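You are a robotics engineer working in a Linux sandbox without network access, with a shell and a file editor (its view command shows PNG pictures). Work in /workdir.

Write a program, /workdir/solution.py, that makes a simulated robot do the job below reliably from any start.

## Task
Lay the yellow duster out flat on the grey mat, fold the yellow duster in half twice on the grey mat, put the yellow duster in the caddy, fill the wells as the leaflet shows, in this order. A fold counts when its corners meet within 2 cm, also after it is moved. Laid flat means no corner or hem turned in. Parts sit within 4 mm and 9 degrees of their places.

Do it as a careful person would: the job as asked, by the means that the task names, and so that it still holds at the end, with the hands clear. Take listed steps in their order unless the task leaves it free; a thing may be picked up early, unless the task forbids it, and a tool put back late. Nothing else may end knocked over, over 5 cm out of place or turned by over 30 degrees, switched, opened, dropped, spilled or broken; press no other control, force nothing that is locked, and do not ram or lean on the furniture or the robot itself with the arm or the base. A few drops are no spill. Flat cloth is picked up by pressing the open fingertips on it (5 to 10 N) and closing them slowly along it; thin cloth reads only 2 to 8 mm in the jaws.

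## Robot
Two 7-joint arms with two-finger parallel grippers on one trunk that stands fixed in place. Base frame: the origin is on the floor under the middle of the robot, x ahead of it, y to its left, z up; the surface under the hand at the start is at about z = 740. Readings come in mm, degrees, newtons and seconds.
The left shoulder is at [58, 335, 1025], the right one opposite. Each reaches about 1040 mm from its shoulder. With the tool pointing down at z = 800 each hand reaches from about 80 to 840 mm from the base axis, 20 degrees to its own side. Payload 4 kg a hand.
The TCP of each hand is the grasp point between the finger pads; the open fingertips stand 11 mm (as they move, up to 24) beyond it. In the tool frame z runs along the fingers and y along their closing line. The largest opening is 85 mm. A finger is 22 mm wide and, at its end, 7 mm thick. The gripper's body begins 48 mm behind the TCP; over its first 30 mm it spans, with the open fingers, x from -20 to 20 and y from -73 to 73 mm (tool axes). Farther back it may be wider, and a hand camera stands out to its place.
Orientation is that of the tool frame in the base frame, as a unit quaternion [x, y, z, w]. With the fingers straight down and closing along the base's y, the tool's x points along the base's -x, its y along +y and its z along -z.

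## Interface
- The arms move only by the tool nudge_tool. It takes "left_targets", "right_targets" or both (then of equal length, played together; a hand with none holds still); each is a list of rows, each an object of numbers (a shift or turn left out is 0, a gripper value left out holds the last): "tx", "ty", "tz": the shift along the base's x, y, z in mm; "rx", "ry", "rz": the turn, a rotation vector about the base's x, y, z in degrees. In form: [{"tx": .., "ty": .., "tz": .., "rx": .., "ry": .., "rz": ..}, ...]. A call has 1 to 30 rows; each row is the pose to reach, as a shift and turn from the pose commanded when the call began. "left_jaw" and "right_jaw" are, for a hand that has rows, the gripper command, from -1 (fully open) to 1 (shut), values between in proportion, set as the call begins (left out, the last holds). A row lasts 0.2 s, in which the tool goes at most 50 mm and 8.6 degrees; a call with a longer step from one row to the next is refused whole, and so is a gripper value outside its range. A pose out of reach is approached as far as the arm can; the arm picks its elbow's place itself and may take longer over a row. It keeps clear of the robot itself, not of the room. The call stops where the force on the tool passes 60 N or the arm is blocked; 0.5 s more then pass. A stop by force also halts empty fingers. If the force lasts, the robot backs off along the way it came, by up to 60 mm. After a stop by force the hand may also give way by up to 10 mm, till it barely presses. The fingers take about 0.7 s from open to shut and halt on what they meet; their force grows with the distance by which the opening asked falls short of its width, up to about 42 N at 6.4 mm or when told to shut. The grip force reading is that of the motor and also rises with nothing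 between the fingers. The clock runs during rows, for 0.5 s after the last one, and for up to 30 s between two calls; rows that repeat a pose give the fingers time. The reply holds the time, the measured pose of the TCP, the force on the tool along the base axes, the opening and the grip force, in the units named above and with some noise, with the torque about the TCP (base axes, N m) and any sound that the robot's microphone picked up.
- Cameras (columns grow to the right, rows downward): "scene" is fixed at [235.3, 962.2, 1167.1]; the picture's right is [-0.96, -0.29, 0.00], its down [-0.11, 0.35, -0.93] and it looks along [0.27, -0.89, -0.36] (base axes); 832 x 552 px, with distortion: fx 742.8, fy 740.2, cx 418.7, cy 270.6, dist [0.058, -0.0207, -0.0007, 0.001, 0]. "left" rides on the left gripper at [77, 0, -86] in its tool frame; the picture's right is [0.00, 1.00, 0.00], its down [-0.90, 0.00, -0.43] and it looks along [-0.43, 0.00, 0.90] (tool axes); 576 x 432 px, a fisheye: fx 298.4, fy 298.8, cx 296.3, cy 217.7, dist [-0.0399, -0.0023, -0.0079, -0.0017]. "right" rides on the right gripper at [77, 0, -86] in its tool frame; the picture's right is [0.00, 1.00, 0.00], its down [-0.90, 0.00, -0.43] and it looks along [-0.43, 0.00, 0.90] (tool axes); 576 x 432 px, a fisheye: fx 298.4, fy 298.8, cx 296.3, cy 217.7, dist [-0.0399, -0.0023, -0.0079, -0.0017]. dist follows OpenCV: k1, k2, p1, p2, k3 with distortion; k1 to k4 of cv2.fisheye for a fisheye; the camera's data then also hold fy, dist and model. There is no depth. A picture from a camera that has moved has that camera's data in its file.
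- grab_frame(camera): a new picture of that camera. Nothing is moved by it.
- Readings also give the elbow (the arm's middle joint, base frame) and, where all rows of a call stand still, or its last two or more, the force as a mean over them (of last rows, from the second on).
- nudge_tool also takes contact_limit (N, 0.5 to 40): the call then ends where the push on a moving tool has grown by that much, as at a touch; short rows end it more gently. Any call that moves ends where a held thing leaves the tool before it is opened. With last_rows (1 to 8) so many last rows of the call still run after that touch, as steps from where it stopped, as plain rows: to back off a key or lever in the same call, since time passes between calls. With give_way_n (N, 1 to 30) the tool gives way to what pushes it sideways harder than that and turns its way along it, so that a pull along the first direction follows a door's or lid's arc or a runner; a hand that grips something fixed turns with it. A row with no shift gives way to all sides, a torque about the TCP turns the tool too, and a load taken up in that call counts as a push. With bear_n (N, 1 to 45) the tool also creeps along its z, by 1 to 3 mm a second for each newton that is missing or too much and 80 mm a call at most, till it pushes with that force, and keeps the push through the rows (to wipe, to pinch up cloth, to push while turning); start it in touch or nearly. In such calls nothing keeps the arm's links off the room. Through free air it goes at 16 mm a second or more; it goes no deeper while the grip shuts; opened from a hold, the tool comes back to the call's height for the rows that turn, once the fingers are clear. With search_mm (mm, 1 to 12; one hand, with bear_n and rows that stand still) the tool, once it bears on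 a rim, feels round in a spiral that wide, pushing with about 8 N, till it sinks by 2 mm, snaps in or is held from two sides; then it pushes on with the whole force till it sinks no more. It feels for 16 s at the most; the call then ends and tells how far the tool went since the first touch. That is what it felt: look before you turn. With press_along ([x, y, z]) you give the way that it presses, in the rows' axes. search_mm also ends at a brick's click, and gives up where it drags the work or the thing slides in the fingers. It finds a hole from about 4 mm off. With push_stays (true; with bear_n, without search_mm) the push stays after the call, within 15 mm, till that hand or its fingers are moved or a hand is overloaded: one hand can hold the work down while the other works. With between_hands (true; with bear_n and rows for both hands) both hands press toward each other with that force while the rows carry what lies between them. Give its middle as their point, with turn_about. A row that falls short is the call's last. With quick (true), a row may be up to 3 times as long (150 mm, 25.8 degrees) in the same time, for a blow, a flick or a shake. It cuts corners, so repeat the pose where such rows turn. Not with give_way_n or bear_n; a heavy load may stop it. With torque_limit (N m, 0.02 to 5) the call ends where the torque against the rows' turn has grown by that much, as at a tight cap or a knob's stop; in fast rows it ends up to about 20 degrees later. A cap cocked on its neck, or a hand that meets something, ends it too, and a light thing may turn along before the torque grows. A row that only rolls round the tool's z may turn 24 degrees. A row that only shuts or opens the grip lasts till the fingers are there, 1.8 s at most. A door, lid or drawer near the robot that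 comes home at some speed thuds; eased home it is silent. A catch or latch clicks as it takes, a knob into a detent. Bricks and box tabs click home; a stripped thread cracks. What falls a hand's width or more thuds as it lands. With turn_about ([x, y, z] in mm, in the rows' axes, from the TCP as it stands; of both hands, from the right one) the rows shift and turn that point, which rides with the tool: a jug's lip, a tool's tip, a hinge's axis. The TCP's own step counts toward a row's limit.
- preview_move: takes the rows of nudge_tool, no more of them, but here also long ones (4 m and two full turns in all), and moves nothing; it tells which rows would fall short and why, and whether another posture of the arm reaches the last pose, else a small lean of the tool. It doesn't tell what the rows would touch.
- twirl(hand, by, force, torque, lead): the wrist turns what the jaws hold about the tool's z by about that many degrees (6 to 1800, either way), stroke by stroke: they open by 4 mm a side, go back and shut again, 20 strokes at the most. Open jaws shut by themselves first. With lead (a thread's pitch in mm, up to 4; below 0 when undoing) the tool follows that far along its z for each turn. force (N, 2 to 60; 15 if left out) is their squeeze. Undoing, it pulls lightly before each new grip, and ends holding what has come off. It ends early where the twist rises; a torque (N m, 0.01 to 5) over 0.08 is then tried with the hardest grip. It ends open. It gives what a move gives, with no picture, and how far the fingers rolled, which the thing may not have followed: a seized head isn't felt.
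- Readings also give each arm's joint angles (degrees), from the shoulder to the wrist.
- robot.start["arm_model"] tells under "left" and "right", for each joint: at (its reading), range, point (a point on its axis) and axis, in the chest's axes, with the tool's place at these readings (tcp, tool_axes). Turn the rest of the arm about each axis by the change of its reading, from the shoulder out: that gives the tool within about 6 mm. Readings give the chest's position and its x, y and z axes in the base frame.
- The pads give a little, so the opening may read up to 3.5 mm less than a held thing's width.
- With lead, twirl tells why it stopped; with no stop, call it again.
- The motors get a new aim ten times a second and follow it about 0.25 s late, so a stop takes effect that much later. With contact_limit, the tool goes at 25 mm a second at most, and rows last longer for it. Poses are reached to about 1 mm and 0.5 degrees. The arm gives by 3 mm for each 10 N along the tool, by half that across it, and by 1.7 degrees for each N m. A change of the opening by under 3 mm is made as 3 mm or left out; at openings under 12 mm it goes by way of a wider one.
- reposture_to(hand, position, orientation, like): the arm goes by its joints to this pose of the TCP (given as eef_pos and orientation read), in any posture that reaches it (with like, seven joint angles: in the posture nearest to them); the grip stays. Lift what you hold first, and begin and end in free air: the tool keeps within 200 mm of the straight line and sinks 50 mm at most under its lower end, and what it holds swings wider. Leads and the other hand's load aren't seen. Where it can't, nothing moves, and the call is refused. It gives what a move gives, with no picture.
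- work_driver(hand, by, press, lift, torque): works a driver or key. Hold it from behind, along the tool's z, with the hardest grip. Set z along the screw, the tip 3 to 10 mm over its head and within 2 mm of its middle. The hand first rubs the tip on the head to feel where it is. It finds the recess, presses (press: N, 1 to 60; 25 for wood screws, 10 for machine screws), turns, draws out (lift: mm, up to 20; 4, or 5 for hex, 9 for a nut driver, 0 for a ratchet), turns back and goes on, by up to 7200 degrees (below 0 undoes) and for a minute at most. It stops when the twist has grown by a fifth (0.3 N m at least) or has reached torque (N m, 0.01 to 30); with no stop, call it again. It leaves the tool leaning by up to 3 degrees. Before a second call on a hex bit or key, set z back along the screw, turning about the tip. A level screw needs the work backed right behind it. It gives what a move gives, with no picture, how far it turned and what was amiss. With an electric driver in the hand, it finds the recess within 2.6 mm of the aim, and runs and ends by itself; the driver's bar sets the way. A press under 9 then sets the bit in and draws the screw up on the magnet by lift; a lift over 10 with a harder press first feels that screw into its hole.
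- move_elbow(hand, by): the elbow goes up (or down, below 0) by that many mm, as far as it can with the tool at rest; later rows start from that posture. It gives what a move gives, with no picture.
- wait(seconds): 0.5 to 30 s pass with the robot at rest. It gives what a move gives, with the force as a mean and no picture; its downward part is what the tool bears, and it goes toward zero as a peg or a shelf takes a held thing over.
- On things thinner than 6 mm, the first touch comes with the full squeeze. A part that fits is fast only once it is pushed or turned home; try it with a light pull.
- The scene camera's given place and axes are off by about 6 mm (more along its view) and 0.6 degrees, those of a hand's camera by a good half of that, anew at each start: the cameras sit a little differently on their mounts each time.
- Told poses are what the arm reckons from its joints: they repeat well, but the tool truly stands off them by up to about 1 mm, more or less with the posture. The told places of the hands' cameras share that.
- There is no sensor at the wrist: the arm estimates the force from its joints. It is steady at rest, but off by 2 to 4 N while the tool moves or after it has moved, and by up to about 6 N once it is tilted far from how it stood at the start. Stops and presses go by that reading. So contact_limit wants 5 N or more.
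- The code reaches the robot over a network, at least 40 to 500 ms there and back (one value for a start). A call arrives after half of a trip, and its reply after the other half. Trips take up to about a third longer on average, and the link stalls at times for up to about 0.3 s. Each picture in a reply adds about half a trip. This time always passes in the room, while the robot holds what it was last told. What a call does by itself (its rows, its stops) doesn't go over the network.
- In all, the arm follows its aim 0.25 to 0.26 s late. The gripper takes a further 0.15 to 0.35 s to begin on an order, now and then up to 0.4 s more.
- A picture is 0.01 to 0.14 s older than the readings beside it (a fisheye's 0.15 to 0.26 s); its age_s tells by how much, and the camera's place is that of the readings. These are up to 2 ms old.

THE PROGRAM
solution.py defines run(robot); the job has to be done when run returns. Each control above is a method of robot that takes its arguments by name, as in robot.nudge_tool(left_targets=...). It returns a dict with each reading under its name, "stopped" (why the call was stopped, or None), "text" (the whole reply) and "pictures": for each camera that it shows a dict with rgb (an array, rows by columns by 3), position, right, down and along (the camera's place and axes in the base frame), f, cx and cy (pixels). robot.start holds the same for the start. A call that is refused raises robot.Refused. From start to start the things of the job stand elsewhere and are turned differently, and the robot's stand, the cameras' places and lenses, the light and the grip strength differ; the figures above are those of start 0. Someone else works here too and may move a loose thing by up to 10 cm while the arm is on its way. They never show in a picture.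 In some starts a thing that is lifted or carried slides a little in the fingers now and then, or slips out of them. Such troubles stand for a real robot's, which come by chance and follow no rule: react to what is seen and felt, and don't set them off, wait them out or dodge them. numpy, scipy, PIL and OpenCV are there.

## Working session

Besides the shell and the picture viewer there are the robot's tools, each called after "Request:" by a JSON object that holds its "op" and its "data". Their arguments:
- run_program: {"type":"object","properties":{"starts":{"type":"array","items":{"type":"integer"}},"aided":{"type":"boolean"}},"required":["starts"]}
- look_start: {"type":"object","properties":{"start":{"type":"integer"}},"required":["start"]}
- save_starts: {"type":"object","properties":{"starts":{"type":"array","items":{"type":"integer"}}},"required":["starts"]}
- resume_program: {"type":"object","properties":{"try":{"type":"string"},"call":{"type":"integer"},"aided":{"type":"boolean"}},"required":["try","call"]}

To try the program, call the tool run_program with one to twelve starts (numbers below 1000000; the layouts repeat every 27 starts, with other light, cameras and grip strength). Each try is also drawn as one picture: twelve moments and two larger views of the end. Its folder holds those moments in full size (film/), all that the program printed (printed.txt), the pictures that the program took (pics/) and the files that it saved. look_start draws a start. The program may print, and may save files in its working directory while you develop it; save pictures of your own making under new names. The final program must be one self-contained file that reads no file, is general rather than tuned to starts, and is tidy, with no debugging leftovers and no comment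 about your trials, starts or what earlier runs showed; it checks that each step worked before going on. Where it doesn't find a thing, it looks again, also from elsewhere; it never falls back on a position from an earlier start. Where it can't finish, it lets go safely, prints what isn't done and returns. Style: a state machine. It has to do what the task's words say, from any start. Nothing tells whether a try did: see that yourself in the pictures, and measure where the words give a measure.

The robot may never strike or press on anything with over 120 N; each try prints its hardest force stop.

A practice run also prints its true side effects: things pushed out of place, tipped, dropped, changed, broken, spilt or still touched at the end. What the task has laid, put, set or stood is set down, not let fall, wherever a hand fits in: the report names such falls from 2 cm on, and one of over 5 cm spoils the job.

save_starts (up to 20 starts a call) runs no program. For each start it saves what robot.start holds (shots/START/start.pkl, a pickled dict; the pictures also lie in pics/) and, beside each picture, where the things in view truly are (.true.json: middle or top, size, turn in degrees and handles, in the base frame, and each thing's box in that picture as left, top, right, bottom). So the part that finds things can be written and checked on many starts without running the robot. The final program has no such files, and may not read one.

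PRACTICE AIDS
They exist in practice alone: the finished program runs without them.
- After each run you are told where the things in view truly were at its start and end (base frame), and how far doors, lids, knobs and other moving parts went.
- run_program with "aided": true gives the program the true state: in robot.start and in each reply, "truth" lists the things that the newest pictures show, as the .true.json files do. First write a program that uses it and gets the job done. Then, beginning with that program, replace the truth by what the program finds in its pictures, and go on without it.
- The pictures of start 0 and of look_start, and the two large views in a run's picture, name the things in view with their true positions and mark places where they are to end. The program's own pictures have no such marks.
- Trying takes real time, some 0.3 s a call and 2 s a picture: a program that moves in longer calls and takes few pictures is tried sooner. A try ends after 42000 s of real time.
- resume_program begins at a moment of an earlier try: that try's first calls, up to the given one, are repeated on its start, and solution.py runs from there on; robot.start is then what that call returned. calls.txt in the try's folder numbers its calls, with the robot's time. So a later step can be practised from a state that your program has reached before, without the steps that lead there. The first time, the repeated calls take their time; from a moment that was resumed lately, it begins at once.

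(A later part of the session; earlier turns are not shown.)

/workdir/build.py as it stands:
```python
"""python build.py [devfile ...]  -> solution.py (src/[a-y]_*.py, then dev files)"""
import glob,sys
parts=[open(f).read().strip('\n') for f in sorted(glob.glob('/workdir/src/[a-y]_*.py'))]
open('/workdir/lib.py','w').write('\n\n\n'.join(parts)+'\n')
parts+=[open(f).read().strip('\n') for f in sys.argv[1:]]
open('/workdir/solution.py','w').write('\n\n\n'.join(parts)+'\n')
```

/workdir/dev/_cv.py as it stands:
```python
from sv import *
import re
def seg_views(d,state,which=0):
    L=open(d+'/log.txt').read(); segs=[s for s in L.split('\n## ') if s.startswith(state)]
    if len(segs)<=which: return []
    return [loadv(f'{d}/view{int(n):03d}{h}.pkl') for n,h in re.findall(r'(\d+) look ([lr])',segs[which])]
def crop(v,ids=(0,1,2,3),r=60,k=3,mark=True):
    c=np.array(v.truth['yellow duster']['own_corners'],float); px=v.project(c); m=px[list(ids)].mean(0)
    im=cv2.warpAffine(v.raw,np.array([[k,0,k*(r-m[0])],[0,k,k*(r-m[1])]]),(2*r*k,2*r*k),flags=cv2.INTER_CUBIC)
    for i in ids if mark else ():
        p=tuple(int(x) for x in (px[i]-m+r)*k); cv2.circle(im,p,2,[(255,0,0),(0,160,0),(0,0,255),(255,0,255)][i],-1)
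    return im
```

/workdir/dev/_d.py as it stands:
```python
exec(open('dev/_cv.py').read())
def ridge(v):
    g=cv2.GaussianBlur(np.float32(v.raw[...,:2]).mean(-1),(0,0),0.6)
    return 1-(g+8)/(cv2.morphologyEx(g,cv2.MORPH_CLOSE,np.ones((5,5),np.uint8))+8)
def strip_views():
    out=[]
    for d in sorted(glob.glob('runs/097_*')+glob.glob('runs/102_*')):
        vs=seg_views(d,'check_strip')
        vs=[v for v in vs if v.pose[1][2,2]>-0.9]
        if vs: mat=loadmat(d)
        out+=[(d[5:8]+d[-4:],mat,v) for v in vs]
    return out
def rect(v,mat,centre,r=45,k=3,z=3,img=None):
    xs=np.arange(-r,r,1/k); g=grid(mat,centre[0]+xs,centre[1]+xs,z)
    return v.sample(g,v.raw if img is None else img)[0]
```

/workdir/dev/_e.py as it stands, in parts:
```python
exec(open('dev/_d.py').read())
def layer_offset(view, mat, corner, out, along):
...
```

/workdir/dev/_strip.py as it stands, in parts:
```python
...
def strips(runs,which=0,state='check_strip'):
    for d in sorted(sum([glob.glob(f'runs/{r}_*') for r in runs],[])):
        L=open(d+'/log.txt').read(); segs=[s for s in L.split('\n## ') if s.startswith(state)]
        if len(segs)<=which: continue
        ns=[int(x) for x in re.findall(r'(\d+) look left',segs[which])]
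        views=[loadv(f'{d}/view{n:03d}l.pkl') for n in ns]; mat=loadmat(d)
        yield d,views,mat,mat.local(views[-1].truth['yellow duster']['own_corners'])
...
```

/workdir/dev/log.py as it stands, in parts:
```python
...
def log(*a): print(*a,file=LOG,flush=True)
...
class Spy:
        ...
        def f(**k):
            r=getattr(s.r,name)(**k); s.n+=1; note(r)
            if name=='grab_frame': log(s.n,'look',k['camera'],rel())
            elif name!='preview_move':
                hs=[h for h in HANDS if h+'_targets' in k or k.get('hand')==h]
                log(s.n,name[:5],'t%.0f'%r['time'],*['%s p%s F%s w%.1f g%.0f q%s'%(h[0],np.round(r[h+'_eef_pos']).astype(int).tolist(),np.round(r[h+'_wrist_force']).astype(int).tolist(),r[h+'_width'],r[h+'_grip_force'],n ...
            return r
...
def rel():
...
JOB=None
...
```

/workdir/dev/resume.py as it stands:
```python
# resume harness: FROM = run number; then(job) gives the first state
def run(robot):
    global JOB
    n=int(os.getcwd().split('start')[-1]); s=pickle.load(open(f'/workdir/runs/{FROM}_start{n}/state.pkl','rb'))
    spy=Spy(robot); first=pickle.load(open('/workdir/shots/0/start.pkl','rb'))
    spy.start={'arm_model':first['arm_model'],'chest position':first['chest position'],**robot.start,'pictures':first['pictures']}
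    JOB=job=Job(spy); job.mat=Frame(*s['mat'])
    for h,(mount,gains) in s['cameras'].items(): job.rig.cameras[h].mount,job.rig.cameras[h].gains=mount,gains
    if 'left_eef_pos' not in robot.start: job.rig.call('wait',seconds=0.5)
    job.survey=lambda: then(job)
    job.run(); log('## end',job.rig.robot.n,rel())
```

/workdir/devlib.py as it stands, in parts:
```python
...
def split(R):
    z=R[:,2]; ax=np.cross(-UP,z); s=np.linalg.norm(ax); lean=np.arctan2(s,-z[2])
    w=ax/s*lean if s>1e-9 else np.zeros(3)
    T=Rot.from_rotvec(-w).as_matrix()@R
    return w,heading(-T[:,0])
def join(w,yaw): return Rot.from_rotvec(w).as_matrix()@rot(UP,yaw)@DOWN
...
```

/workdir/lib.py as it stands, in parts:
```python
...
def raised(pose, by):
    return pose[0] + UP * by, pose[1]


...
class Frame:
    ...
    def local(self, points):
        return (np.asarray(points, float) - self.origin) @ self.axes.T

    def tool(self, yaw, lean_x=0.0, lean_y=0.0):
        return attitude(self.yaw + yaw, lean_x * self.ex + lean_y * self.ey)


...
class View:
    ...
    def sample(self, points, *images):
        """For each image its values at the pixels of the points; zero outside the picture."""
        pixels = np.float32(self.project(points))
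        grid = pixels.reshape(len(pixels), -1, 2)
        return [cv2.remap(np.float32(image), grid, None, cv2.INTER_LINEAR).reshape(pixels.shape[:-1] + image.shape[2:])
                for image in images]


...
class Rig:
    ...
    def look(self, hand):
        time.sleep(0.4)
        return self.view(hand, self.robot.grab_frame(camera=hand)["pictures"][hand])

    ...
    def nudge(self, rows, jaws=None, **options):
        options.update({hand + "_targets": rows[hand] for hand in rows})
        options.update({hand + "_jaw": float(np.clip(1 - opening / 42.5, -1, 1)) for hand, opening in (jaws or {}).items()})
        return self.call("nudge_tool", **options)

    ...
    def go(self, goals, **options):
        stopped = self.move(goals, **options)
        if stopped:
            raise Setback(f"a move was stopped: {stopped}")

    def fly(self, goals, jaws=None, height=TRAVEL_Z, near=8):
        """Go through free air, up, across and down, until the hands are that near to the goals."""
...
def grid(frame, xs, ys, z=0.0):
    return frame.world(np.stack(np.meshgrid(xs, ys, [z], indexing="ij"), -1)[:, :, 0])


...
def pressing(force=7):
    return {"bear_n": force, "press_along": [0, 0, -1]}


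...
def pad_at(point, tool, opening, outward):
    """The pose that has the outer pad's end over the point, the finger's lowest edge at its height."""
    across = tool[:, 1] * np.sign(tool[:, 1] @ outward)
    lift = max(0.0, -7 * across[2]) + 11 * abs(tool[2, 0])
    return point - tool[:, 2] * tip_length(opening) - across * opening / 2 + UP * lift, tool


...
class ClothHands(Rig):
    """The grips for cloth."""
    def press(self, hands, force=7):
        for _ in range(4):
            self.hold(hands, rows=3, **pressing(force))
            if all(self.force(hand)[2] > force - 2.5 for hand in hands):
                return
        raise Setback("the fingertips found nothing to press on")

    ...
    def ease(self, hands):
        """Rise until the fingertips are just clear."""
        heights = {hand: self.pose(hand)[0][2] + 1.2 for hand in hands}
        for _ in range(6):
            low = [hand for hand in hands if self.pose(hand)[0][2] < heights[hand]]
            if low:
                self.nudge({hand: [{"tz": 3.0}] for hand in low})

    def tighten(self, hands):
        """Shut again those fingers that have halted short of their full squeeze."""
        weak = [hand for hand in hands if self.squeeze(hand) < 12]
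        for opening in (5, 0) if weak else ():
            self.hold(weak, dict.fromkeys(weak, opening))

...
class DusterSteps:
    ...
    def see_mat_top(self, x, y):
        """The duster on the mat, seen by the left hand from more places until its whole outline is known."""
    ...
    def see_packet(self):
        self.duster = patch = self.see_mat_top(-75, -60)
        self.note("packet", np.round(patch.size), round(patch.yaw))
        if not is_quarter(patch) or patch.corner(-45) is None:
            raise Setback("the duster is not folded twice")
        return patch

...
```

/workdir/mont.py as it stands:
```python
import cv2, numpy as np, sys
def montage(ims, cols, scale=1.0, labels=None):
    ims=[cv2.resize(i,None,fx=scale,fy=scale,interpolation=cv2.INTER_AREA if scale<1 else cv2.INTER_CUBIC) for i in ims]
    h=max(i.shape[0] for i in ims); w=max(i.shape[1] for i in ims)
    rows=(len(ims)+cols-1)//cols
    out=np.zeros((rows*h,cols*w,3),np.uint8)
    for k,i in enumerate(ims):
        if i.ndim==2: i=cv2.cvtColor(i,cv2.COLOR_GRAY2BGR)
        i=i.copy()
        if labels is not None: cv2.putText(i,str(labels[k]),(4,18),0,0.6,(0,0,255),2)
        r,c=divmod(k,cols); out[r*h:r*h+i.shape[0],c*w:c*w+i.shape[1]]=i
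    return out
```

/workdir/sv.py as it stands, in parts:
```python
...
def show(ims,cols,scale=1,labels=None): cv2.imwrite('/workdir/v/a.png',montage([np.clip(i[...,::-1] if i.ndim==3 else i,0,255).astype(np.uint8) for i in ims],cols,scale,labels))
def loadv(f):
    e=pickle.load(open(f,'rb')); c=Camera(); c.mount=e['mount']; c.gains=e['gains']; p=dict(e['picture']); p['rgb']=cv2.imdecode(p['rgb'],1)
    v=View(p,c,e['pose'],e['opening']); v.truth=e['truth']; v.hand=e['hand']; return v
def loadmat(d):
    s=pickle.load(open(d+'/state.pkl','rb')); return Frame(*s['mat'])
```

View /workdir/v/a.png

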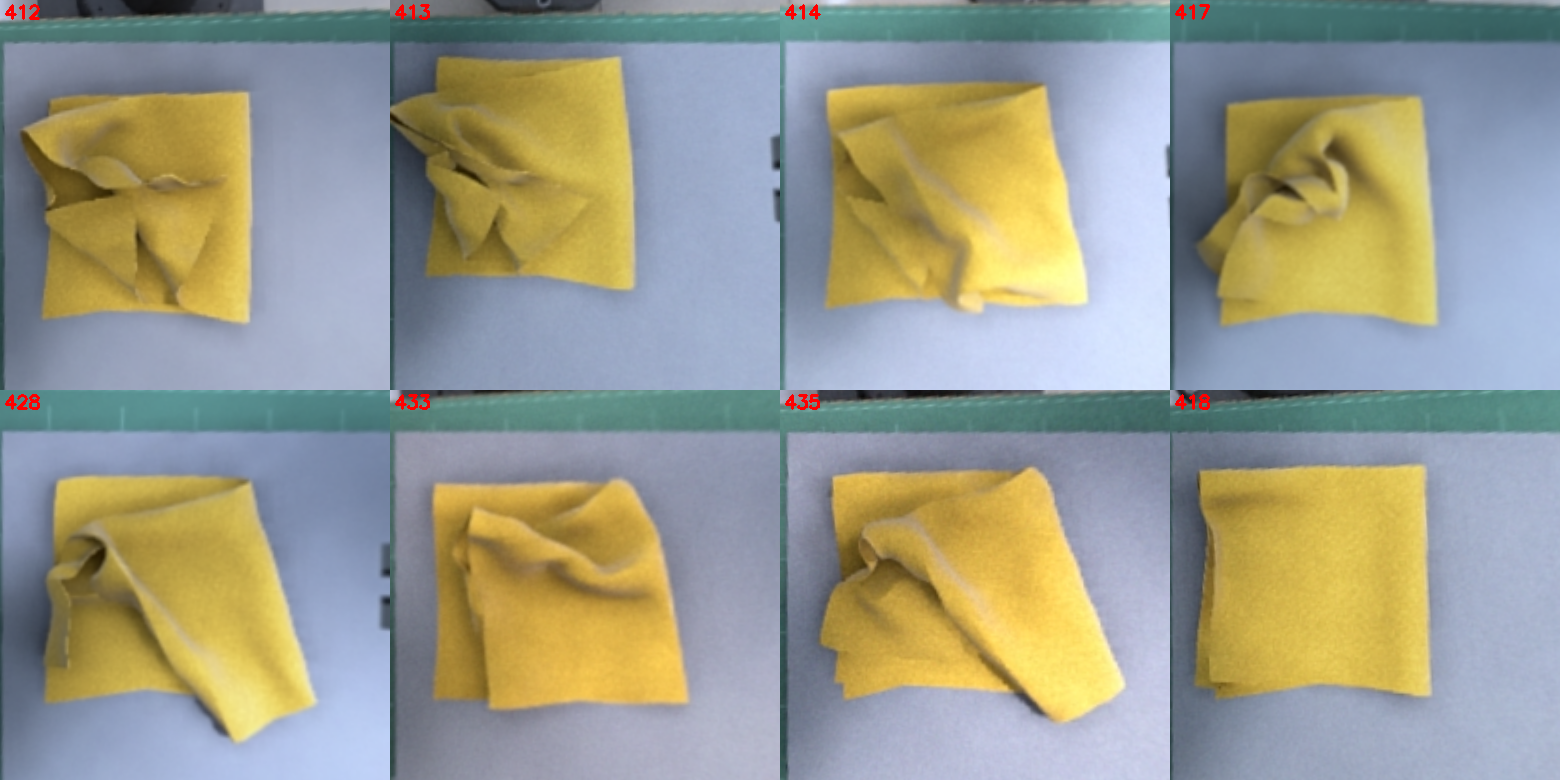

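```bash
cd /workdir && ls runs/103_start399 | grep -v view | head -20; ls -t dev | head -30; for s in 103_start399 103_start403 103_start408 102_start389; do echo == $s; awk '/## fold_twice/{f=1} f{print; n++} n>12{exit}' runs/$s/log.txt | cut -c1-130; done
```

```text
calls.txt
film
film.png
log.txt
pics
printed.txt
solution.py
state.pkl
x8.py
ed.py
t2.py
src_103
starts.py
mock.py
_smoke.py
log.py
src_before_103
_e.py
_d.py
x6.py
x7.py
_p.py
x2.py
x4.py
k0.py
x5.py
t3.py
_cv.py
x3.py
var.py
src_087
_strip.py
_f2.py
bot.py
_t_p.py
bottles.pkl
_t_b.py
_bt.py
== 103_start399
## fold_twice 154 [[-14, -156, 1], [-29, 143, 8], [-23, 150, 3], [-8, -142, 3]] top 18 open 0.52
155 nudge t309 l p[521, 306, 1003] F[-1, 0, 2] w0.0 g18 q[1, 23, -2, 86, 1, 71, 46]  
156 nudge t312 r p[476, 5, 808] F[0, 0, 1] w38.0 g0 q[41, 46, 3, 84, -1, 52, -38]  
157 nudge t313 r p[475, 4, 769] F[1, -1, 2] w38.0 g0 q[41, 49, 3, 86, -1, 46, -38]  
158 nudge t315 r p[475, 4, 767] F[0, -2, 7] w38.0 g0 q[41, 49, 3, 86, -1, 46, -38]  
159 nudge t316 r p[476, 3, 768] F[0, 0, 8] w29.9 g0 q[41, 49, 3, 87, -1, 45, -38]  
160 nudge t318 r p[476, 0, 769] F[1, 0, 7] w22.1 g0 q[41, 49, 3, 87, -1, 46, -38]  
161 nudge t319 r p[476, -3, 769] F[1, 1, 6] w16.9 g0 q[41, 48, 3, 88, -1, 45, -37]  
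162 nudge t320 r p[476, -7, 769] F[1, 0, 6] w9.9 g0 q[40, 48, 3, 88, -1, 44, -37]  
163 nudge t323 r p[476, -11, 769] F[2, 2, 4] w3.6 g22 q[40, 48, 3, 89, 0, 44, -37]  
164 nudge t324 r p[476, -13, 769] F[1, 1, 3] w3.6 g22 q[40, 48, 3, 89, 0, 44, -37]  
165 nudge t324 r p[475, -14, 771] F[1, -1, 1] w3.6 g22 q[40, 48, 3, 89, 0, 45, -37]  
#> grip 3.6
== 103_start403
## fold_twice 125 [[-4, -156, 1], [4, 143, 7], [2, 152, 1], [2, -142, 1]] top 14 open 0.52
126 nudge t297 l p[491, 430, 1004] F[-1, -1, 0] w0.0 g27 q[-14, 20, -1, 89, 0, 71, 64]  
127 nudge t300 r p[466, 139, 808] F[1, -3, 0] w38.1 g0 q[56, 56, 16, 61, -13, 66, -42]  
128 nudge t302 r p[466, 138, 769] F[0, -3, 0] w38.1 g0 q[56, 59, 15, 63, -14, 61, -42]  
129 nudge t303 r p[466, 139, 767] F[-2, -4, 8] w38.5 g1 q[56, 59, 15, 63, -14, 60, -42]  
130 nudge t305 r p[466, 138, 768] F[0, 0, 6] w32.8 g0 q[56, 59, 15, 64, -14, 60, -42]  
131 nudge t307 r p[466, 134, 769] F[0, -2, 6] w21.6 g0 q[56, 58, 15, 65, -13, 60, -42]  
132 nudge t308 r p[467, 132, 769] F[0, -1, 6] w17.6 g0 q[56, 58, 15, 65, -13, 59, -42]  
133 nudge t311 r p[467, 128, 769] F[0, -2, 7] w12.1 g0 q[56, 58, 15, 66, -13, 59, -42]  
134 nudge t313 r p[466, 125, 769] F[1, 2, 5] w3.5 g33 q[56, 57, 15, 68, -14, 57, -41]  
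135 nudge t315 r p[465, 123, 769] F[0, 0, 1] w3.5 g34 q[56, 57, 15, 68, -13, 58, -41]  
136 nudge t316 r p[465, 120, 769] F[0, 0, -1] w3.5 g34 q[56, 57, 15, 68, -13, 58, -41]  
137 nudge t317 r p[465, 120, 773] F[0, -2, -2] w3.5 g34 q[56, 57, 15, 68, -13, 58, -41]  
== 103_start408
## fold_twice 124 [[-3, -150, 3], [-20, 148, 4], [-14, 155, 1], [1, -143, 3]] top 22 open 0.53
125 nudge t245 l p[445, 378, 1004] F[0, -2, 1] w0.0 g24 q[-8, 13, -1, 99, 1, 67, 59]  
126 nudge t248 r p[395, 88, 807] F[-1, -1, 0] w38.1 g0 q[65, 48, 24, 84, -20, 54, -39]  
127 nudge t249 r p[396, 86, 769] F[0, -1, 1] w38.1 g0 q[64, 51, 22, 86, -21, 50, -38]  
128 nudge t250 r p[396, 86, 767] F[-2, -2, 9] w38.5 g1 q[64, 51, 22, 86, -21, 49, -38]  
129 nudge t251 r p[396, 86, 768] F[0, 1, 7] w31.8 g1 q[64, 51, 22, 86, -21, 49, -38]  
130 nudge t252 r p[396, 82, 768] F[-1, 1, 6] w24.1 g0 q[64, 50, 22, 87, -21, 48, -37]  
131 nudge t254 r p[396, 79, 769] F[0, 2, 5] w17.8 g0 q[64, 50, 22, 88, -21, 48, -37]  
132 nudge t255 r p[396, 76, 769] F[2, 0, 6] w12.2 g0 q[64, 50, 22, 88, -21, 48, -37]  
133 nudge t262 r p[396, 72, 769] F[-1, 4, 5] w2.1 g30 q[64, 49, 22, 89, -21, 46, -36]  
134 nudge t262 r p[395, 70, 769] F[0, 0, 2] w2.1 g30 q[64, 49, 22, 90, -21, 47, -36]  
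135 nudge t263 r p[395, 69, 770] F[0, 0, 0] w2.1 g30 q[64, 49, 22, 90, -21, 47, -36]  
#> grip 2.1
== 102_start389
## fold_twice 110 [[-24, -155, 1], [-15, 145, 4], [-16, 153, 1], [-16, -144, 1]] top 14 open 0.53
111 nudge t228 r p[532, -394, 984] F[1, -4, 0] w0.0 g27 q[-17, 27, -14, 84, 6, 70, 56]  
112 nudge t233 l p[500, -91, 1025] F[2, 0, -3] w4.1 g0 q[41, 40, -5, 53, 4, 82, 44]  
113 look left [[-24, -155, 1], [-15, 145, 4], [-16, 153, 1], [-16, -144, 1]] top 14 open 0.53
114 nudge t235 l p[504, -144, 1025] F[1, 0, -1] w4.1 g0 q[45, 48, -5, 38, 4, 90, 42]  
115 look left [[-24, -155, 1], [-15, 145, 4], [-16, 153, 1], [-16, -144, 1]] top 14 open 0.53
116 nudge t237 l p[515, -42, 1025] F[2, 0, -2] w4.1 g0 q[36, 41, -6, 51, 4, 88, 49]  
117 look left [[-24, -155, 1], [-15, 145, 4], [-16, 153, 1], [-16, -144, 1]] top 14 open 0.53
#> xs -79.0 -78.5 151.5 -146.50000000000003
118 nudge t241 l p[508, 325, 1004] F[0, 0, -2] w4.1 g0 q[6, 21, 8, 88, -3, 71, 49]  
119 nudge t245 r p[507, 32, 808] F[1, -2, 0] w37.9 g0 q[39, 50, -2, 75, 4, 57, -40]  
120 nudge t246 r p[508, 32, 768] F[1, -1, 1] w37.9 g0 q[38, 54, -2, 75, 4, 53, -39]  
121 nudge t247 r p[508, 32, 768] F[0, -2, 6] w37.9 g0 q[38, 54, -2, 76, 4, 52, -39]  
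```

```bash
cd /workdir && diff runs/103_start399/solution.py runs/107_start411/solution.py | grep -n -i "pinch_edge\|fold_twice\|GATHER\|TAB\b\|TAB " ; sed -n '/^def run(robot)/,$p' runs/103_start399/solution.py | tail -70
```

```text
137:<         rig.pinch_edge(LEFT, fold, mat.tool(180, 0, -4), mat.ey, STOW_PINCH)
                hs=[h for h in HANDS if h+'_targets' in k or k.get('hand')==h]
                log(s.n,name[:5],'t%.0f'%r['time'],*['%s p%s F%s w%.1f g%.0f q%s'%(h[0],np.round(r[h+'_eef_pos']).astype(int).tolist(),np.round(r[h+'_wrist_force']).astype(int).tolist(),r[h+'_width'],r[h+'_grip_force'],np.round(r[h+'_joint angles']).astype(int).tolist()) for h in hs],r['stopped'] or '',r.get('sound') or '')
            return r
        return f
BOT={}
def rel():
    if JOB and JOB.caddy:
        out=[]
        for k,t in TRUTH.items():
            if ('paint' in k or 'glue' in k or k=='caddy') and 'shirt' not in k:
                now=[*t['centre'],t['tilt'],t['yaw'] if k=='caddy' else 0]
                if k not in BOT or np.abs(np.subtract(now,BOT[k])).max()>1: BOT[k]=now; out.append('%s%s'%(k[:3],[int(x) for x in now]))
        if JOB.bottles or JOB.filled: return ' '.join(out)
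    if 'yellow duster' not in TRUTH or 'grey mat' not in TRUTH: return ''
    t=TRUTH['grey mat']; m=JOB.mat if JOB and JOB.mat else Frame([*t['centre'][:2],744],wrap(t['yaw']+90)); d=TRUTH['yellow duster']
    return '%s top %d open %.2f'%(np.round(m.local(d['own_corners'])).astype(int).tolist(),d['top_z']-744,d['lies_open'])
JOB=None
log(os.getcwd()); np.set_printoptions(suppress=True,linewidth=200)
Job.note=lambda self,*a: log('#>',*a)
Job.patted=lambda self: (self.rig.look(RIGHT), log('## patted',rel()))
def peek_held(self):
    self.rig.look(LEFT); b=self.in_hand(); log('#> inhand',self.rig.robot.n,b.kind.name,b.guess.round(4).tolist())
Job.peek_held=peek_held
def traced(f):
    @functools.wraps(f)
    def g(self,*a,**k):
        log('##',f.__name__,self.rig.robot.n,rel())
        pickle.dump(dict(state=f.__name__,cameras={h:(c.mount,c.gains) for h,c in self.rig.cameras.items()},mat=self.mat and (self.mat.origin,self.mat.yaw)),open('state.pkl','wb'))
        try: return f(self,*a,**k)
        except Setback as e: log('!!',f.__name__,e); raise
    return g
for name in 'survey find_duster clear_corners lay_flat check_flat stretch fold_once check_strip fold_twice untuck smooth_packet recover_duster look_around stow check_stowed find_bottles fetch set_aside insert check_wells finish recover_bottle'.split():
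    if hasattr(Job,name): setattr(Job,name,traced(getattr(Job,name)))
_view=Rig.view
def view(self,hand,picture):
    p=dict(picture); p['rgb']=cv2.imencode('.png',p['rgb'])[1]
    pickle.dump(dict(hand=hand,picture=p,pose=self.pose(hand),opening=self.opening(hand),truth=dict(TRUTH),mount=self.cameras[hand].mount,gains=self.cameras[hand].gains),open('view%03d%s.pkl'%(self.robot.n,hand[0]),'wb'))
    return _view(self,hand,picture)
Rig.view=view
def run(robot):
    global JOB
    JOB=Job(Spy(robot)); JOB.run(); log('## end',JOB.rig.robot.n,rel())


STARTS=list(range(399,411))
START=int(os.getcwd().split('start')[-1]) if 'start' in os.getcwd() else 0
K={s:k for k,s in enumerate(STARTS)}.get(START,0)


VAR=K%3
log('## var',('S0','S38','S46')[VAR])
STOW_PINCH=(46.,38.,46.)[VAR]
def scoop(self,fold):
    rig,mat=self.rig,self.mat
    def reach(way, z, opening):
        return {LEFT: pad_at(fold - mat.ey * way + UP * z, mat.tool(180, 0, -45), opening, mat.ey)}
    rig.fly(reach(-15, 50, 50))
    rig.go(reach(-15, 1, 50), step=12)
    rig.go(reach(4, 1, 50), step=4)
    for opening in (42, 34, 26, 18, 10, 0):
        rig.move(reach(4, 1 + (50 - opening) / 12, opening), {LEFT: opening}, step=2)
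    rig.tighten([LEFT])
    self.note("grip", rig.opening(LEFT))
    return fold,72
if VAR==0: Job.take_packet=scoop
_carry=ClothHands.carry
def carry(self,paths,**o):
    _carry(self,paths,**o)
    if JOB.folds==2: self.look(LEFT)
ClothHands.carry=carry
```

```bash
cd /workdir && for f in x2 x3 x4 x5 x6; do echo "=== $f"; head -c 2300 dev/$f.py; done; diff runs/102_start389/solution.py runs/103_start399/solution.py | grep -n "shifts = \|9\.5\|tugs > "
```

```text
=== x2
# experiment: second fold by the strip's end with one hand, outer finger on the mat
OPEN2=38; BEYOND=4; STOP=0; TILT=2; INX=55
def pinch2(self, places, opening, steps, drift):
    self.go({h:[raised(p,z) for z in (20,1)] for h,p in places.items()}); self.press(places)
    last=opening
    for gap in [*np.linspace(opening, 13, steps + 1)[1:], 0]:
        by=drift*(last-max(gap,2))/2; last=gap
        self.nudge({h:[{"tx":by[0]*k,"ty":by[1]*k} for k in ((0,1) if gap else (0,0.5,1))] for h in places}, dict.fromkeys(places,gap), **PRESS)
        if gap and abs(gap-20)<3: self.look(LEFT)
    self.ease(places); self.tighten(places)
def fold_twice(self):
    hem,left,right=self.see_strip()
    rig,mat,patch=self.rig,self.mat,self.duster
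    x0,x1=(patch.extent(0,y-15,y+15)-INX for y in (left-25,right+25))
    left,right=patch.extent(90,x0-8,x0+8),-patch.extent(270,x1-8,x1+8)
    self.note("xs",x0,x1,left,right)
    place=pad_at(mat.at(x0,left+BEYOND,0),mat.tool(180,0,-TILT),OPEN2,mat.ey)
    rig.fly({LEFT:raised(place,40)},{LEFT:OPEN2})
    pinch2(rig,{LEFT:place},OPEN2,5,-mat.ey)
    rig.look(LEFT)
    flap=OPEN2-BEYOND; y0=left-flap; y1=right+flap+STOP
    def path(*steps):
        return {LEFT:[tips_on(mat.at(np.interp(y,[y1,y0],[x1,x0]),y,z),mat.tool(180,0,lean),0) for y,z,lean in steps]}
    rig.carry(path((y0-10,30,-TILT)),step=10); rig.look(LEFT)
    rig.carry(path((y0-50,68,0),((y0+y1)/2,82,0)),step=10); rig.look(LEFT)
    rig.carry(path((y1+50,60,0),(y1+15,25,0),(y1,12,0)),step=10); rig.look(LEFT)
    rig.move(path((y1-12,12,0)),{LEFT:30},step=4); rig.look(LEFT)
    rig.move(path((y1-52,12,0)),step=6)
    for _ in range(2): rig.move(path((y1-56,80,0)),step=15)
    return self.check_packet
Job.fold_twice=traced(fold_twice)
=== x3
# experiment: truth-guided strip, variants of the second fold, slanted looks
def TC(self): return self.mat.local(TRUTH['yellow duster']['own_corners'])
def slanted(self,hand,point,angle,lean=30,distance=140):
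    way=toward(self.mat.yaw+angle)
    return self.rig.viewpoint(hand,self.mat.world(point),self.mat.yaw+180+angle,distance,-lean*way)
def check_strip(self):
    hem,left,right=self.see_strip(); mat,rig=self.mat,self.rig
    for rnd in range(3):
        rig.fly({LEFT:slanted(self,LEFT,[hem,left,2],45),RIGHT:slanted(self,RIGHT,[hem,right,2],-45)},{LEFT:0,RIGHT:0})
        rig.look(LEFT); rig.look(RIGHT)
        c=TC(self); want={LEFT:np.array([-6,DY,0])-level(c[1]-c[2]),RIGHT:np.array([-6,DY,0])-level(c[0]-c[3])}
        dy=(want[LEFT][1]+want[RIGHT][1])/2
        self.note('want',want[LEFT].round(),want[RIGHT].round())
        if rnd==2 or max(abs(dy),abs(want[LEFT][0]),abs(want[RIGHT][0]))<3.5: break
        by={h:np.array([want[h][0],dy,0]) for h in HANDS}
        rig.tug({h:(mat.at(hem-65,y,3),(by[h]+1.3*unit(by[h]))@mat.axes) for h,y in ((LEFT,c[1][1]-35),(RIGHT,c[0][1]+35))})
    self.smoothings+=1
    return self.fold_twice
def fold_twice(self):
    hem,left,right=self.see_strip()
    rig,mat,patch=self.rig,self.mat,self.duster
    c=TC(self); y=(c[0,1]+c[1,1])/2
    grips={LEFT:np.array([3-patch.extent(180,y-20,y+20),y+Y_SPINE,3]),RIGHT:np.array([patch.extent(0,y-20,y+20)-2,y+Y_HEM,1])}
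    self.note("grips",grips[LEFT].round(1),grips[RIGHT].round(1),round(left),round(right))
    tools={LEFT:mat.tool(0),RIGHT:rig.roomy(RIGHT,[mat.tool(180,-lean) for lean in (16,13,10,7)],lambda tool:[tips_on(mat.world(grips[RIGHT]),tool,PINCH)],8)}
    places=self.crease_places(grips,tools)
    rig.fly({h:tips_on(p+UP*50,t,PINCH) for h,(p,t) in places.items()},dict.fromkeys(HANDS,PINCH))
    self.peek()
    rig.pinch(places,PINCH,7)
    self.peek()
    self.lift_crease(places)
    self.double(grips,tools,np.array([0,1.0,0]),np.clip(-mat.origin[1]-130,-105,-10),LAY)
    return self.check_packet
def check_packet(self):
    self.duster=patch=self.see_mat_top(-75,30); rig=self.rig
    self.note("packet",np.round(patch.size),round(patch.yaw))
    corner=patch.corner(-45); self.park(LEFT)
    for angle,lean in ((-45,30),(-45,45),(-5,35),(-85,35)):
        rig.fly({RIGHT:=== x4
def TC(self): return self.mat.local(TRUTH['yellow duster']['own_corners'])
def rub(self,point,by,force=7,lean=0,opening=0,lift=0):
    rig,mat=self.rig,self.mat; hand=RIGHT; tool=mat.tool(180,lean,0)
    pose=tips_on(mat.world(point),tool,opening); c=TC(self)
    rig.fly({hand:raised(pose,25)},{hand:opening},TABLE_Z+60); rig.go({hand:raised(pose,2)})
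    PRESS['bear_n']=force
    rig.press([hand]); by=np.array([*by,0.])
    if lift:
        rig.nudge({hand:[{'tz':lift}]}); rig.shift({hand:by@mat.axes},step=6)
    else: rig.wipe({hand:by@mat.axes})
    f=rig.force(hand); rig.rise([hand],30); rig.look(hand); d=TC(self)-c
    self.note('rub',by[:2],'F',force,'lean',lean,'open',opening,'lift',lift,f.round(),'top..bottom',d[[2,1,0,3],:2].round().astype(int).tolist())
def neaten(self):
    self.park(LEFT); self.rig.look(LEFT)
    for by,k in (((0,-14),{}),((14,0),{}),((0,-8),dict(lift=4)),((-12,0),dict(lift=4)),((12,0),dict(force=15)),((-12,0),dict(lean=15)),((12,0),dict(opening=30)),((-12,0),dict(force=4)),((12,0),{}),((-12,0),dict(force=25)),((12,0),dict(force=25,lean=20))):
        c=TC(self); rub(self,c[2]*[1,1,0]+[-24,22,7],by,**k)
=== x5
# experiment: crease-pinch second fold, then truth-guided tugs on the top half
def TC(self): return self.mat.local(TRUTH['yellow duster']['own_corners'])
def slanted(self,hand,point,angle,lean=35,distance=140):
    way=toward(self.mat.yaw+angle)
    return self.rig.viewpoint(hand,self.mat.world(point),self.mat.yaw+180+angle,distance,-lean*way)
def fold_twice(self):
    hem,left,right=self.see_strip()
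    rig,mat,patch,y=self.rig,self.mat,self.duster,(left+right)/2
    grips={LEFT:np.array([3-patch.extent(180,y-20,y+20),y+Y_SPINE,3]),RIGHT:np.array([patch.extent(0,y-20,y+20)-2,y+Y_HEM,1])}
    self.note("grips",grips[LEFT].round(1),grips[RIGHT].round(1),round(left),round(right))
    tools={LEFT:mat.tool(0),RIGHT:rig.roomy(RIGHT,[mat.tool(180,-lean) for lean in (16,13,10,7)],lambda tool:[tips_on(mat.world(grips[RIGHT]),tool,PINCH)],8)}
    places=self.crease_places(grips,tools)
    rig.fly({h:tips_on(p+UP*50,t,PINCH) for h,(p,t) in places.items()},dict.fromkeys(HANDS,PINCH))
    rig.pinch(places,PINCH,7)
    rig.look(RIGHT)
    self.lift_crease(places)
    self.double(grips,tools,np.array([0,1.0,0]),np.clip(-mat.origin[1]-130,-105,-10),LAY)
    return self.check_packet
def see_corner(self,corner):
    for angle in (-60,-30):
        self.rig.fly({RIGHT:slanted(self,RIGHT,corner+[-10,10,2],angle)},{RIGHT:0},TABLE_Z+60); self.rig.look(RIGHT)
    return TC(self)
def check_packet(self):
    self.duster=patch=self.see_mat_top(-75,30); rig=self.rig; mat=self.mat
    self.note("packet",np.round(patch.size),round(patch.yaw))
    corner=patch.corner(-45); self.park(LEFT)
    for rnd in range(3):
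        c=see_corner(self,corner)
        by=level(c[2]+GOAL-(c[0]+c[3])/2)
        if norm(by)<6 or rnd==2: break
        by=by*1.3; self.note('tug',by.round())
        point=np.array([c[:,0].min()-INSIDE,c[:,1].max()+INSIDE,6])
        rig.tug({RIGHT:(mat.world(point),by@mat.axes)})
    self.duster=self.see_mat_top(-75,30)
    return self.stow
def check_stowed(self):
    self.rig.look_at(LEFT,self.caddy.at(BAY_X,0),90,300)
Job.fold_twice,Job.check_packet,Job.check_stowed=map(traced,(fold_twice,check_packet,check_stowed))
Job.peek=lambda self:None
GOAL=np.array([-5,2,0]); Y_HEM=-1; Y_SPINE=-4; INSIDE=(14,30)[K%2]
LAY=[(-70,150),(-62,126),(-15,121),(10,110),(45,78),(88,30),(104,1=== x6
# experiment: one-handed second fold, truth-guided tugs
def TC(self): return self.mat.local(TRUTH['yellow duster']['own_corners'])
def slanted(self,hand,point,angle,lean=40,distance=140):
    way=toward(self.mat.yaw+angle)
    return self.rig.viewpoint(hand,self.mat.world(point),self.mat.yaw+180+angle,distance,-lean*way)
def check_strip(self):
    hem,left,right=self.see_strip(); mat,rig=self.mat,self.rig
    for rnd in range(3):
        rig.fly({LEFT:slanted(self,LEFT,[hem,left,2],45),RIGHT:slanted(self,RIGHT,[hem,right,2],-45)},{LEFT:0,RIGHT:0})
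        rig.look(LEFT); rig.look(RIGHT)
        c=TC(self); want={LEFT:-level(c[1]-c[2]),RIGHT:-level(c[0]-c[3])}
        dy=(want[LEFT][1]+want[RIGHT][1])/2-5
        self.note('want',want[LEFT].round(),want[RIGHT].round())
        if rnd==2 or abs(dy)<4 and max(abs(want[LEFT][0]),abs(want[RIGHT][0]))<6: break
        by={h:np.array([want[h][0],dy,0]) for h in HANDS}
        rig.tug({h:(mat.at(hem-65,y,3),(by[h]+1.3*unit(by[h]))@mat.axes) for h,y in ((LEFT,c[1][1]-35),(RIGHT,c[0][1]+35))})
    return self.fold_twice
def pinch2(self, places, opening, steps, drift):
    self.go({h:[raised(p,z) for z in (20,1)] for h,p in places.items()}); self.press(places)
    last=opening
    for gap in [*np.linspace(opening, 13, steps + 1)[1:], 0]:
        by=drift*(last-max(gap,2))/2; last=gap
        self.nudge({h:[{"tx":by[0]*k,"ty":by[1]*k} for k in ((0,1) if gap else (0,0.5,1))] for h in places}, dict.fromkeys(places,gap), **PRESS)
    self.ease(places); self.tighten(places)
def fold_twice(self):
    hem,left,right=self.see_strip()
    rig,mat,patch=self.rig,self.mat,self.duster
    x0,x1=(patch.extent(0,y-15,y+15)-INX for y in (left-25,right+25)); x1+=3
    left,right=patch.extent(90,x0-8,x0+8),-patch.extent(270,x1-8,x1+8)
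    self.note("xs",x0,x1,left,right)
    place=pad_at(mat.at(x0,left+BEYOND,0),mat.tool(180,0,-TILT),OPEN2,mat.ey)
    rig.fly({LEFT:(mat.at(-60,430,260),mat.tool(130))})
    rig.fly({RIGHT:raised(place,40)},{RIGHT:OPEN2})
    pinch2(rig,{RIGHT:place},OPEN2,4,-mat.ey)
    rig.look(RIGHT); self.note('grip',rig.opening(RIGHT))
    flap=OPEN2-BEYOND; y0=left-flap; y1=right+flap+STOP
    def path(*steps):
        return {RIGHT:[tips_at(mat.at(np.interp(y,[y1,y0],[x1,x0]),y,z),mat.tool(180,0,lean),0) for y,z,lea280:<         shifts = [(7, shear + 5), (4, shear + 5)] if wrinkled else [(-7 - 1.15 * longer, 5), (-11, 5)]
296:>         shifts = {LEFT: np.array([-1.15 * left_x, -9.5 - y, 0]), RIGHT: np.array([-5 - right_x, -9.5 - y, 0])}
298:>         if np.abs(list(shifts.values())).max() < 4.5 + max(self.tugs - 1, 0) or self.tugs > 4:
```

```bash
cd /workdir && python - <<'E'
from sv import *
exec(open('dev/_d.py').read())
ims=[];lab=[]
for r,s in [(107,s) for s in (412,413,414,417,428,433,435,415,411,416,418,423)]:
    d=f'runs/{r}_start{s}'; L=open(d+'/log.txt').read()
    L=L[:L.index('## fold_twice')]; seg=L[L.rindex('## check_strip'):]
    n=[int(n) for n,h in re.findall(r'(\d+) look ([lr])',seg) if h=='l'][-1]
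    v=loadv(f'{d}/view{n:03d}l.pkl'); mat=loadmat(d)
    c=mat.local(v.truth['yellow duster']['own_corners'])
    g=grid(mat,c[2,0]+np.arange(-165,10,1/4),c[2,1]+np.arange(-25,7,1/4),1.5)
    im=v.sample(g,v.raw)[0]; im=np.clip((im-im.mean((0,1)))*1.6+im.mean((0,1)),0,255)
    im[int((165-86-11)*4),-14:]=im[int((165-86+11)*4),-14:]=(255,0,0)
    ims.append(im); lab.append(f"{s} t{L.count('## check_strip')-1}")
show(ims,12,1,lab)
E
grep MAT_HALF src/*.py | head -2
```

```text
src/c_mat.py:MAT_HALF, MAT_SEEN_HALF, MAT_Z = 180.0, 179.3, TABLE_Z + 4
src/c_mat.py:        size = int(2 * MAT_HALF / cell) + 1
```

View /workdir/v/a.png

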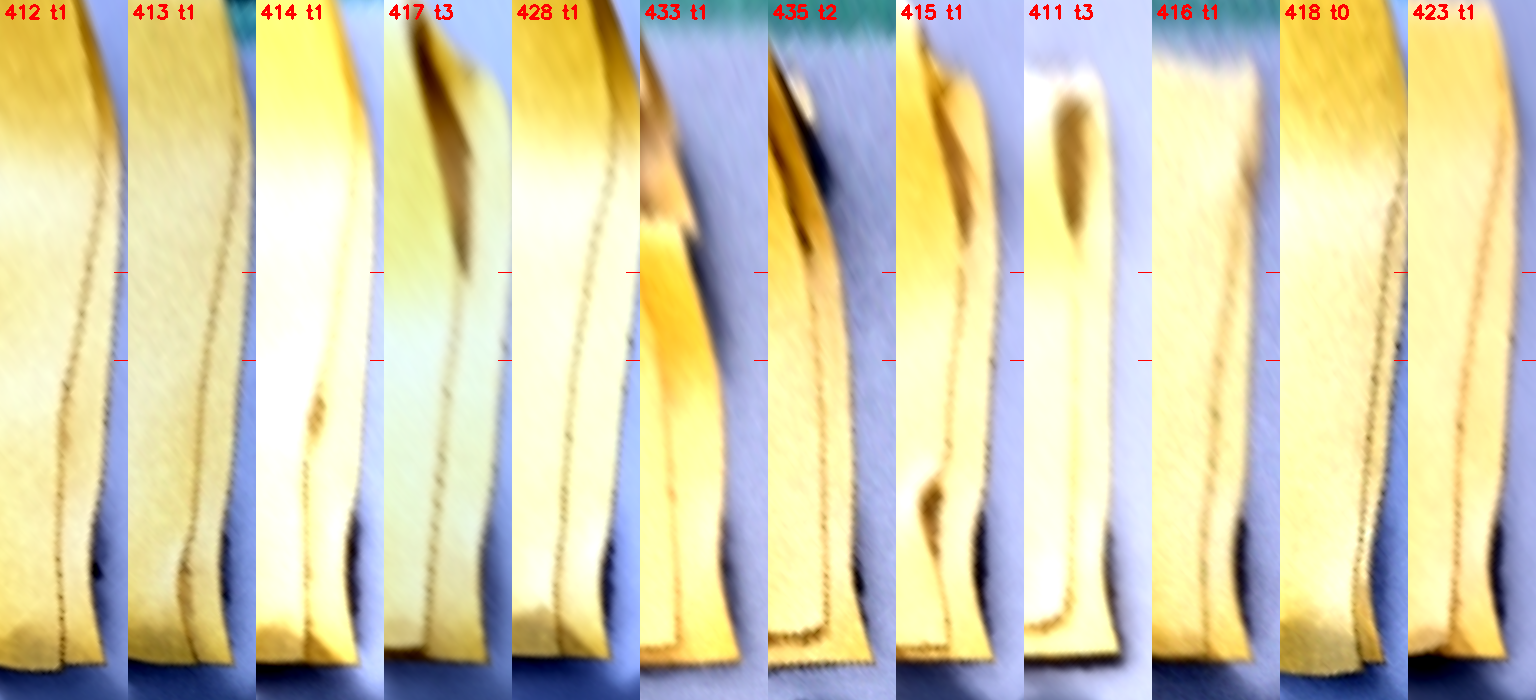

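```bash
cd /workdir && grep -H "## fold_twice" runs/107_*/log.txt | cut -c1-60 && cat > dev/t4.py <<'E'
FROM='107'
MOST_SETBACKS=0
_n=os.getcwd().split('start')[-1]
P=dict(beyond=-5,lean=3,gather=38,force=7,steps=5,pics=0,back=86,end=None)
if _n.isdigit():
    _f=f'/workdir/dev/queue_{_n}.txt'; _q=open(_f).read().split('\n'); open(_f,'w').write('\n'.join(_q[1:])); P.update(eval('dict(%s)'%_q[0])); log('## var',_q[0])
TAB=P['gather']-P['beyond']
def pinch_edge(self,hand,edge,tool,outward,opening):
    opening=P['gather']; mat=JOB.mat; tool=mat.tool(180,0,-P['lean']); press=pressing(P['force'])
    pose = pad_at(edge + outward * P['beyond'], tool, opening, outward)
    self.fly({hand: raised(pose, 40)}, {hand: opening})
    self.go({hand: [raised(pose, z) for z in (20, 2)]})
    self.press([hand],P['force'])
    gaps = [*np.linspace(opening, 13, P['steps']), 0]
    leans=np.linspace(P['lean'],P['end'] or P['lean'],len(gaps))
    for k,(last, gap) in enumerate(zip(gaps, gaps[1:])):
        if P['pics']: self.look(hand)
        by = outward * (max(gap, 2) - last) / 2; spin=-mat.ex*(leans[k+1]-leans[k]); by=by+outward*np.radians(leans[k+1]-leans[k])*24
        self.nudge({hand: [{"tx": by[0] * k, "ty": by[1] * k,"rx":spin[0]*k,"ry":spin[1]*k} for k in ((0, 1) if gap else (0, 0.5, 1))]}, {hand: gap}, **press)
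    self.ease([hand]); self.tighten([hand]); self.look(hand)
ClothHands.pinch_edge=pinch_edge
def then(job):
    job.flat=True; job.folds=1
    job.duster=job.see_mat_top(-75,0)
    job.stow=lambda: (job.see_packet(),log('## stow',rel()),None)[2]
    job.finish=lambda: None
    return job.fold_twice
E
for s in 412 435 433 414 413; do printf 'lean=3,pics=1\nlean=2\nlean=5\n' > dev/queue_$s.txt; done
python build.py dev/log.py dev/resume.py dev/t4.py
```

```text
runs/107_start411/log.txt:## fold_twice 153 [[6, -154, 1], [
runs/107_start412/log.txt:## fold_twice 125 [[-1, -166, 1], 
runs/107_start413/log.txt:## fold_twice 118 [[-29, -166, 1],
runs/107_start414/log.txt:## fold_twice 114 [[-12, -167, 1],
runs/107_start415/log.txt:## fold_twice 117 [[0, -158, 1], [
runs/107_start416/log.txt:## fold_twice 114 [[-19, -155, 2],
runs/107_start417/log.txt:## fold_twice 431 [[-15, -163, 2],
runs/107_start418/log.txt:## fold_twice 106 [[-6, -159, 1], 
runs/107_start423/log.txt:## fold_twice 119 [[-4, -156, 2], 
runs/107_start428/log.txt:## fold_twice 314 [[-14, -167, 1],
runs/107_start433/log.txt:## fold_twice 113 [[-1, -155, 1], 
runs/107_start435/log.txt:## fold_twice 128 [[-12, -154, 3],
```

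Request:
{"op": "resume_program", "data": {"try": "107_start412", "call": 125, "aided": true}}

```text
start 412: the program ran to its end; ended at 296 s after 34 calls; force stops 0; side effects: none; picture: runs/108_start412/film.png
truly, at the start (base frame, mm): yellow duster middle [687.0, -351.0, 741.0], its own corners [[878.0, -463.0, 741.0], [801.0, -171.0, 742.0], [506.0, -242.0, 741.0], [583.0, -535.0, 740.0]], 100% lying open; grey mat top [482.0, -50.0, 744.0], turned -92.0 degrees; caddy top [437.0, 276.0, 746.0], turned -91.0 degrees; caddy middle [486.0, 275.0, 755.0], turned -91.0 degrees; silver paint bottle middle [515.0, 438.0, 783.0], turned -90.0 degrees; gold paint bottle middle [584.0, 473.0, 783.0], turned -135.0 degrees; black paint bottle middle [482.0, 582.0, 755.0], turned -178.0 degrees; white glue bottle middle [464.0, 429.0, 792.0], turned 159.0 degrees; red paint dauber middle [337.0, 417.0, 776.0], turned -123.0 degrees; blue paint dauber middle [340.0, 508.0, 776.0], turned 118.0 degrees; green paint dauber middle [662.0, 419.0, 751.0], turned 90.0 degrees; orange paint dauber middle [402.0, 527.0, 776.0], turned 140.0 degrees; bottle board middle [480.0, 470.0, 743.0], turned -90.0 degrees; caddy leaflet middle [795.0, 300.0, 873.0], turned -88.0 degrees; grey mat middle [482.0, -50.0, 742.0], turned -92.0 degrees
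truly, at the end (base frame, mm): yellow duster middle [417.0, -116.0, 750.0], its own corners [[481.0, -215.0, 745.0], [402.0, -112.0, 747.0], [494.0, -63.0, 749.0], [480.0, -200.0, 745.0]], 31% lying open; grey mat top [482.0, -50.0, 744.0], turned -92.0 degrees; caddy top [437.0, 276.0, 746.0], turned -91.0 degrees; caddy middle [486.0, 275.0, 755.0], turned -91.0 degrees; silver paint bottle middle [515.0, 438.0, 783.0], turned -90.0 degrees; gold paint bottle middle [584.0, 473.0, 783.0], turned -135.0 degrees; black paint bottle middle [482.0, 582.0, 755.0], turned -178.0 degrees; white glue bottle middle [464.0, 429.0, 792.0], turned 159.0 degrees; red paint dauber middle [337.0, 417.0, 776.0], turned -123.0 degrees; blue paint dauber middle [340.0, 508.0, 776.0], turned 118.0 degrees; green paint dauber middle [662.0, 419.0, 751.0], turned 90.0 degrees; orange paint dauber middle [402.0, 527.0, 776.0], turned 140.0 degrees; grey mat middle [482.0, -50.0, 742.0], turned -92.0 degrees
smooth_packet: the duster is not folded twice
```

```bash
cd /workdir; cut -c1-120 runs/108_start412/log.txt | sed -n 2,32p; python - <<'E'
from sv import *
fs=sorted(glob.glob('runs/108_start412/view*r.pkl'))
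show([cv2.resize(loadv(f).raw[200:432,150:440],None,fx=1.7,fy=1.7) for f in fs][-6:],3,1,[f[-8:] for f in fs][-6:])
E
```

```text
## var lean=3,pics=1
1 nudge t238 r p[393, -338, 984] F[0, 0, 1] w0.0 g25 q[5, 7, 7, 111, -1, 62, 51]  
2 nudge t242 l p[408, -50, 1025] F[0, 2, 0] w4.0 g0 q[41, 30, -10, 71, 5, 79, 38]  
3 look left [[-1, -166, 1], [6, 135, 2], [2, 144, 1], [2, -149, 1]] top 14 open 0.53
4 nudge t244 l p[407, -106, 1025] F[-1, 2, -1] w4.0 g0 q[47, 36, -10, 60, 6, 84, 35]  
5 look left [[-1, -166, 1], [6, 135, 2], [2, 144, 1], [2, -149, 1]] top 14 open 0.53
6 nudge t248 l p[410, 15, 1026] F[-1, 0, -1] w4.0 g0 q[35, 24, -11, 80, 4, 76, 44]  
7 look left [[-1, -166, 1], [6, 135, 2], [2, 144, 1], [2, -149, 1]] top 14 open 0.53
## fold_twice 7 [[-1, -166, 1], [6, 135, 2], [2, 144, 1], [2, -149, 1]] top 14 open 0.53
8 nudge t251 l p[435, 381, 1003] F[-1, 0, -1] w4.0 g0 q[-2, 12, 7, 101, -2, 67, 62]  
9 nudge t255 r p[404, 74, 808] F[-1, -1, 2] w38.0 g0 q[61, 46, 18, 84, -14, 54, -42]  
10 nudge t256 r p[403, 75, 770] F[1, 1, 3] w38.0 g0 q[60, 50, 17, 86, -14, 49, -41]  
11 nudge t257 r p[403, 75, 769] F[-1, 0, 7] w38.0 g0 q[60, 50, 16, 86, -14, 48, -40]  
12 look right [[-1, -166, 1], [6, 135, 2], [2, 144, 1], [2, -149, 1]] top 14 open 0.53
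13 nudge t259 r p[403, 75, 769] F[0, 4, 6] w32.3 g2 q[60, 50, 16, 86, -14, 48, -40]  
14 look right [[-1, -166, 1], [6, 135, 2], [2, 144, 1], [2, -149, 1]] top 16 open 0.53
15 nudge t261 r p[403, 73, 770] F[0, 5, 6] w25.1 g2 q[60, 49, 16, 87, -14, 48, -40]  
16 look right [[-1, -166, 1], [6, 135, 2], [1, 144, 1], [2, -149, 1]] top 15 open 0.53
17 nudge t263 r p[403, 70, 770] F[-2, 6, 8] w20.1 g2 q[60, 49, 16, 87, -15, 48, -40]  
18 look right [[-1, -166, 1], [4, 135, 3], [-1, 144, 2], [2, -149, 1]] top 15 open 0.52
19 nudge t265 r p[403, 67, 770] F[0, 6, 8] w13.5 g2 q[59, 49, 16, 88, -14, 47, -39]  
20 look right [[-1, -166, 1], [2, 135, 2], [-2, 144, 1], [2, -149, 1]] top 15 open 0.52
21 nudge t272 r p[403, 58, 769] F[1, 4, 4] w2.3 g5 q[59, 48, 16, 89, -14, 46, -39]  
22 nudge t272 r p[403, 57, 770] F[1, 2, 1] w2.3 g5 q[59, 48, 16, 89, -14, 47, -39]  
23 nudge t273 r p[402, 57, 773] F[-1, 1, -1] w2.3 g5 q[59, 48, 16, 89, -14, 47, -39]  
24 nudge t275 r p[402, 57, 773] F[0, 1, -1] w4.3 g0 q[59, 48, 16, 89, -14, 47, -39]  
25 nudge t276 r p[402, 57, 773] F[-1, 1, -1] w2.0 g31 q[59, 48, 16, 89, -14, 47, -39]  
26 look right [[3, -162, 1], [-6, 137, 3], [-3, 143, 1], [2, -149, 1]] top 18 open 0.51
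#> grip 2.0
27 nudge t283 r p[399, -145, 820] F[-2, 2, 2] w2.0 g31 q[28, 29, 8, 120, -22, 31, -4]  
28 nudge t284 r p[400, -161, 798] F[-1, 0, 0] w2.0 g31 q[21, 31, 3, 123, -26, 25, 3]  
```

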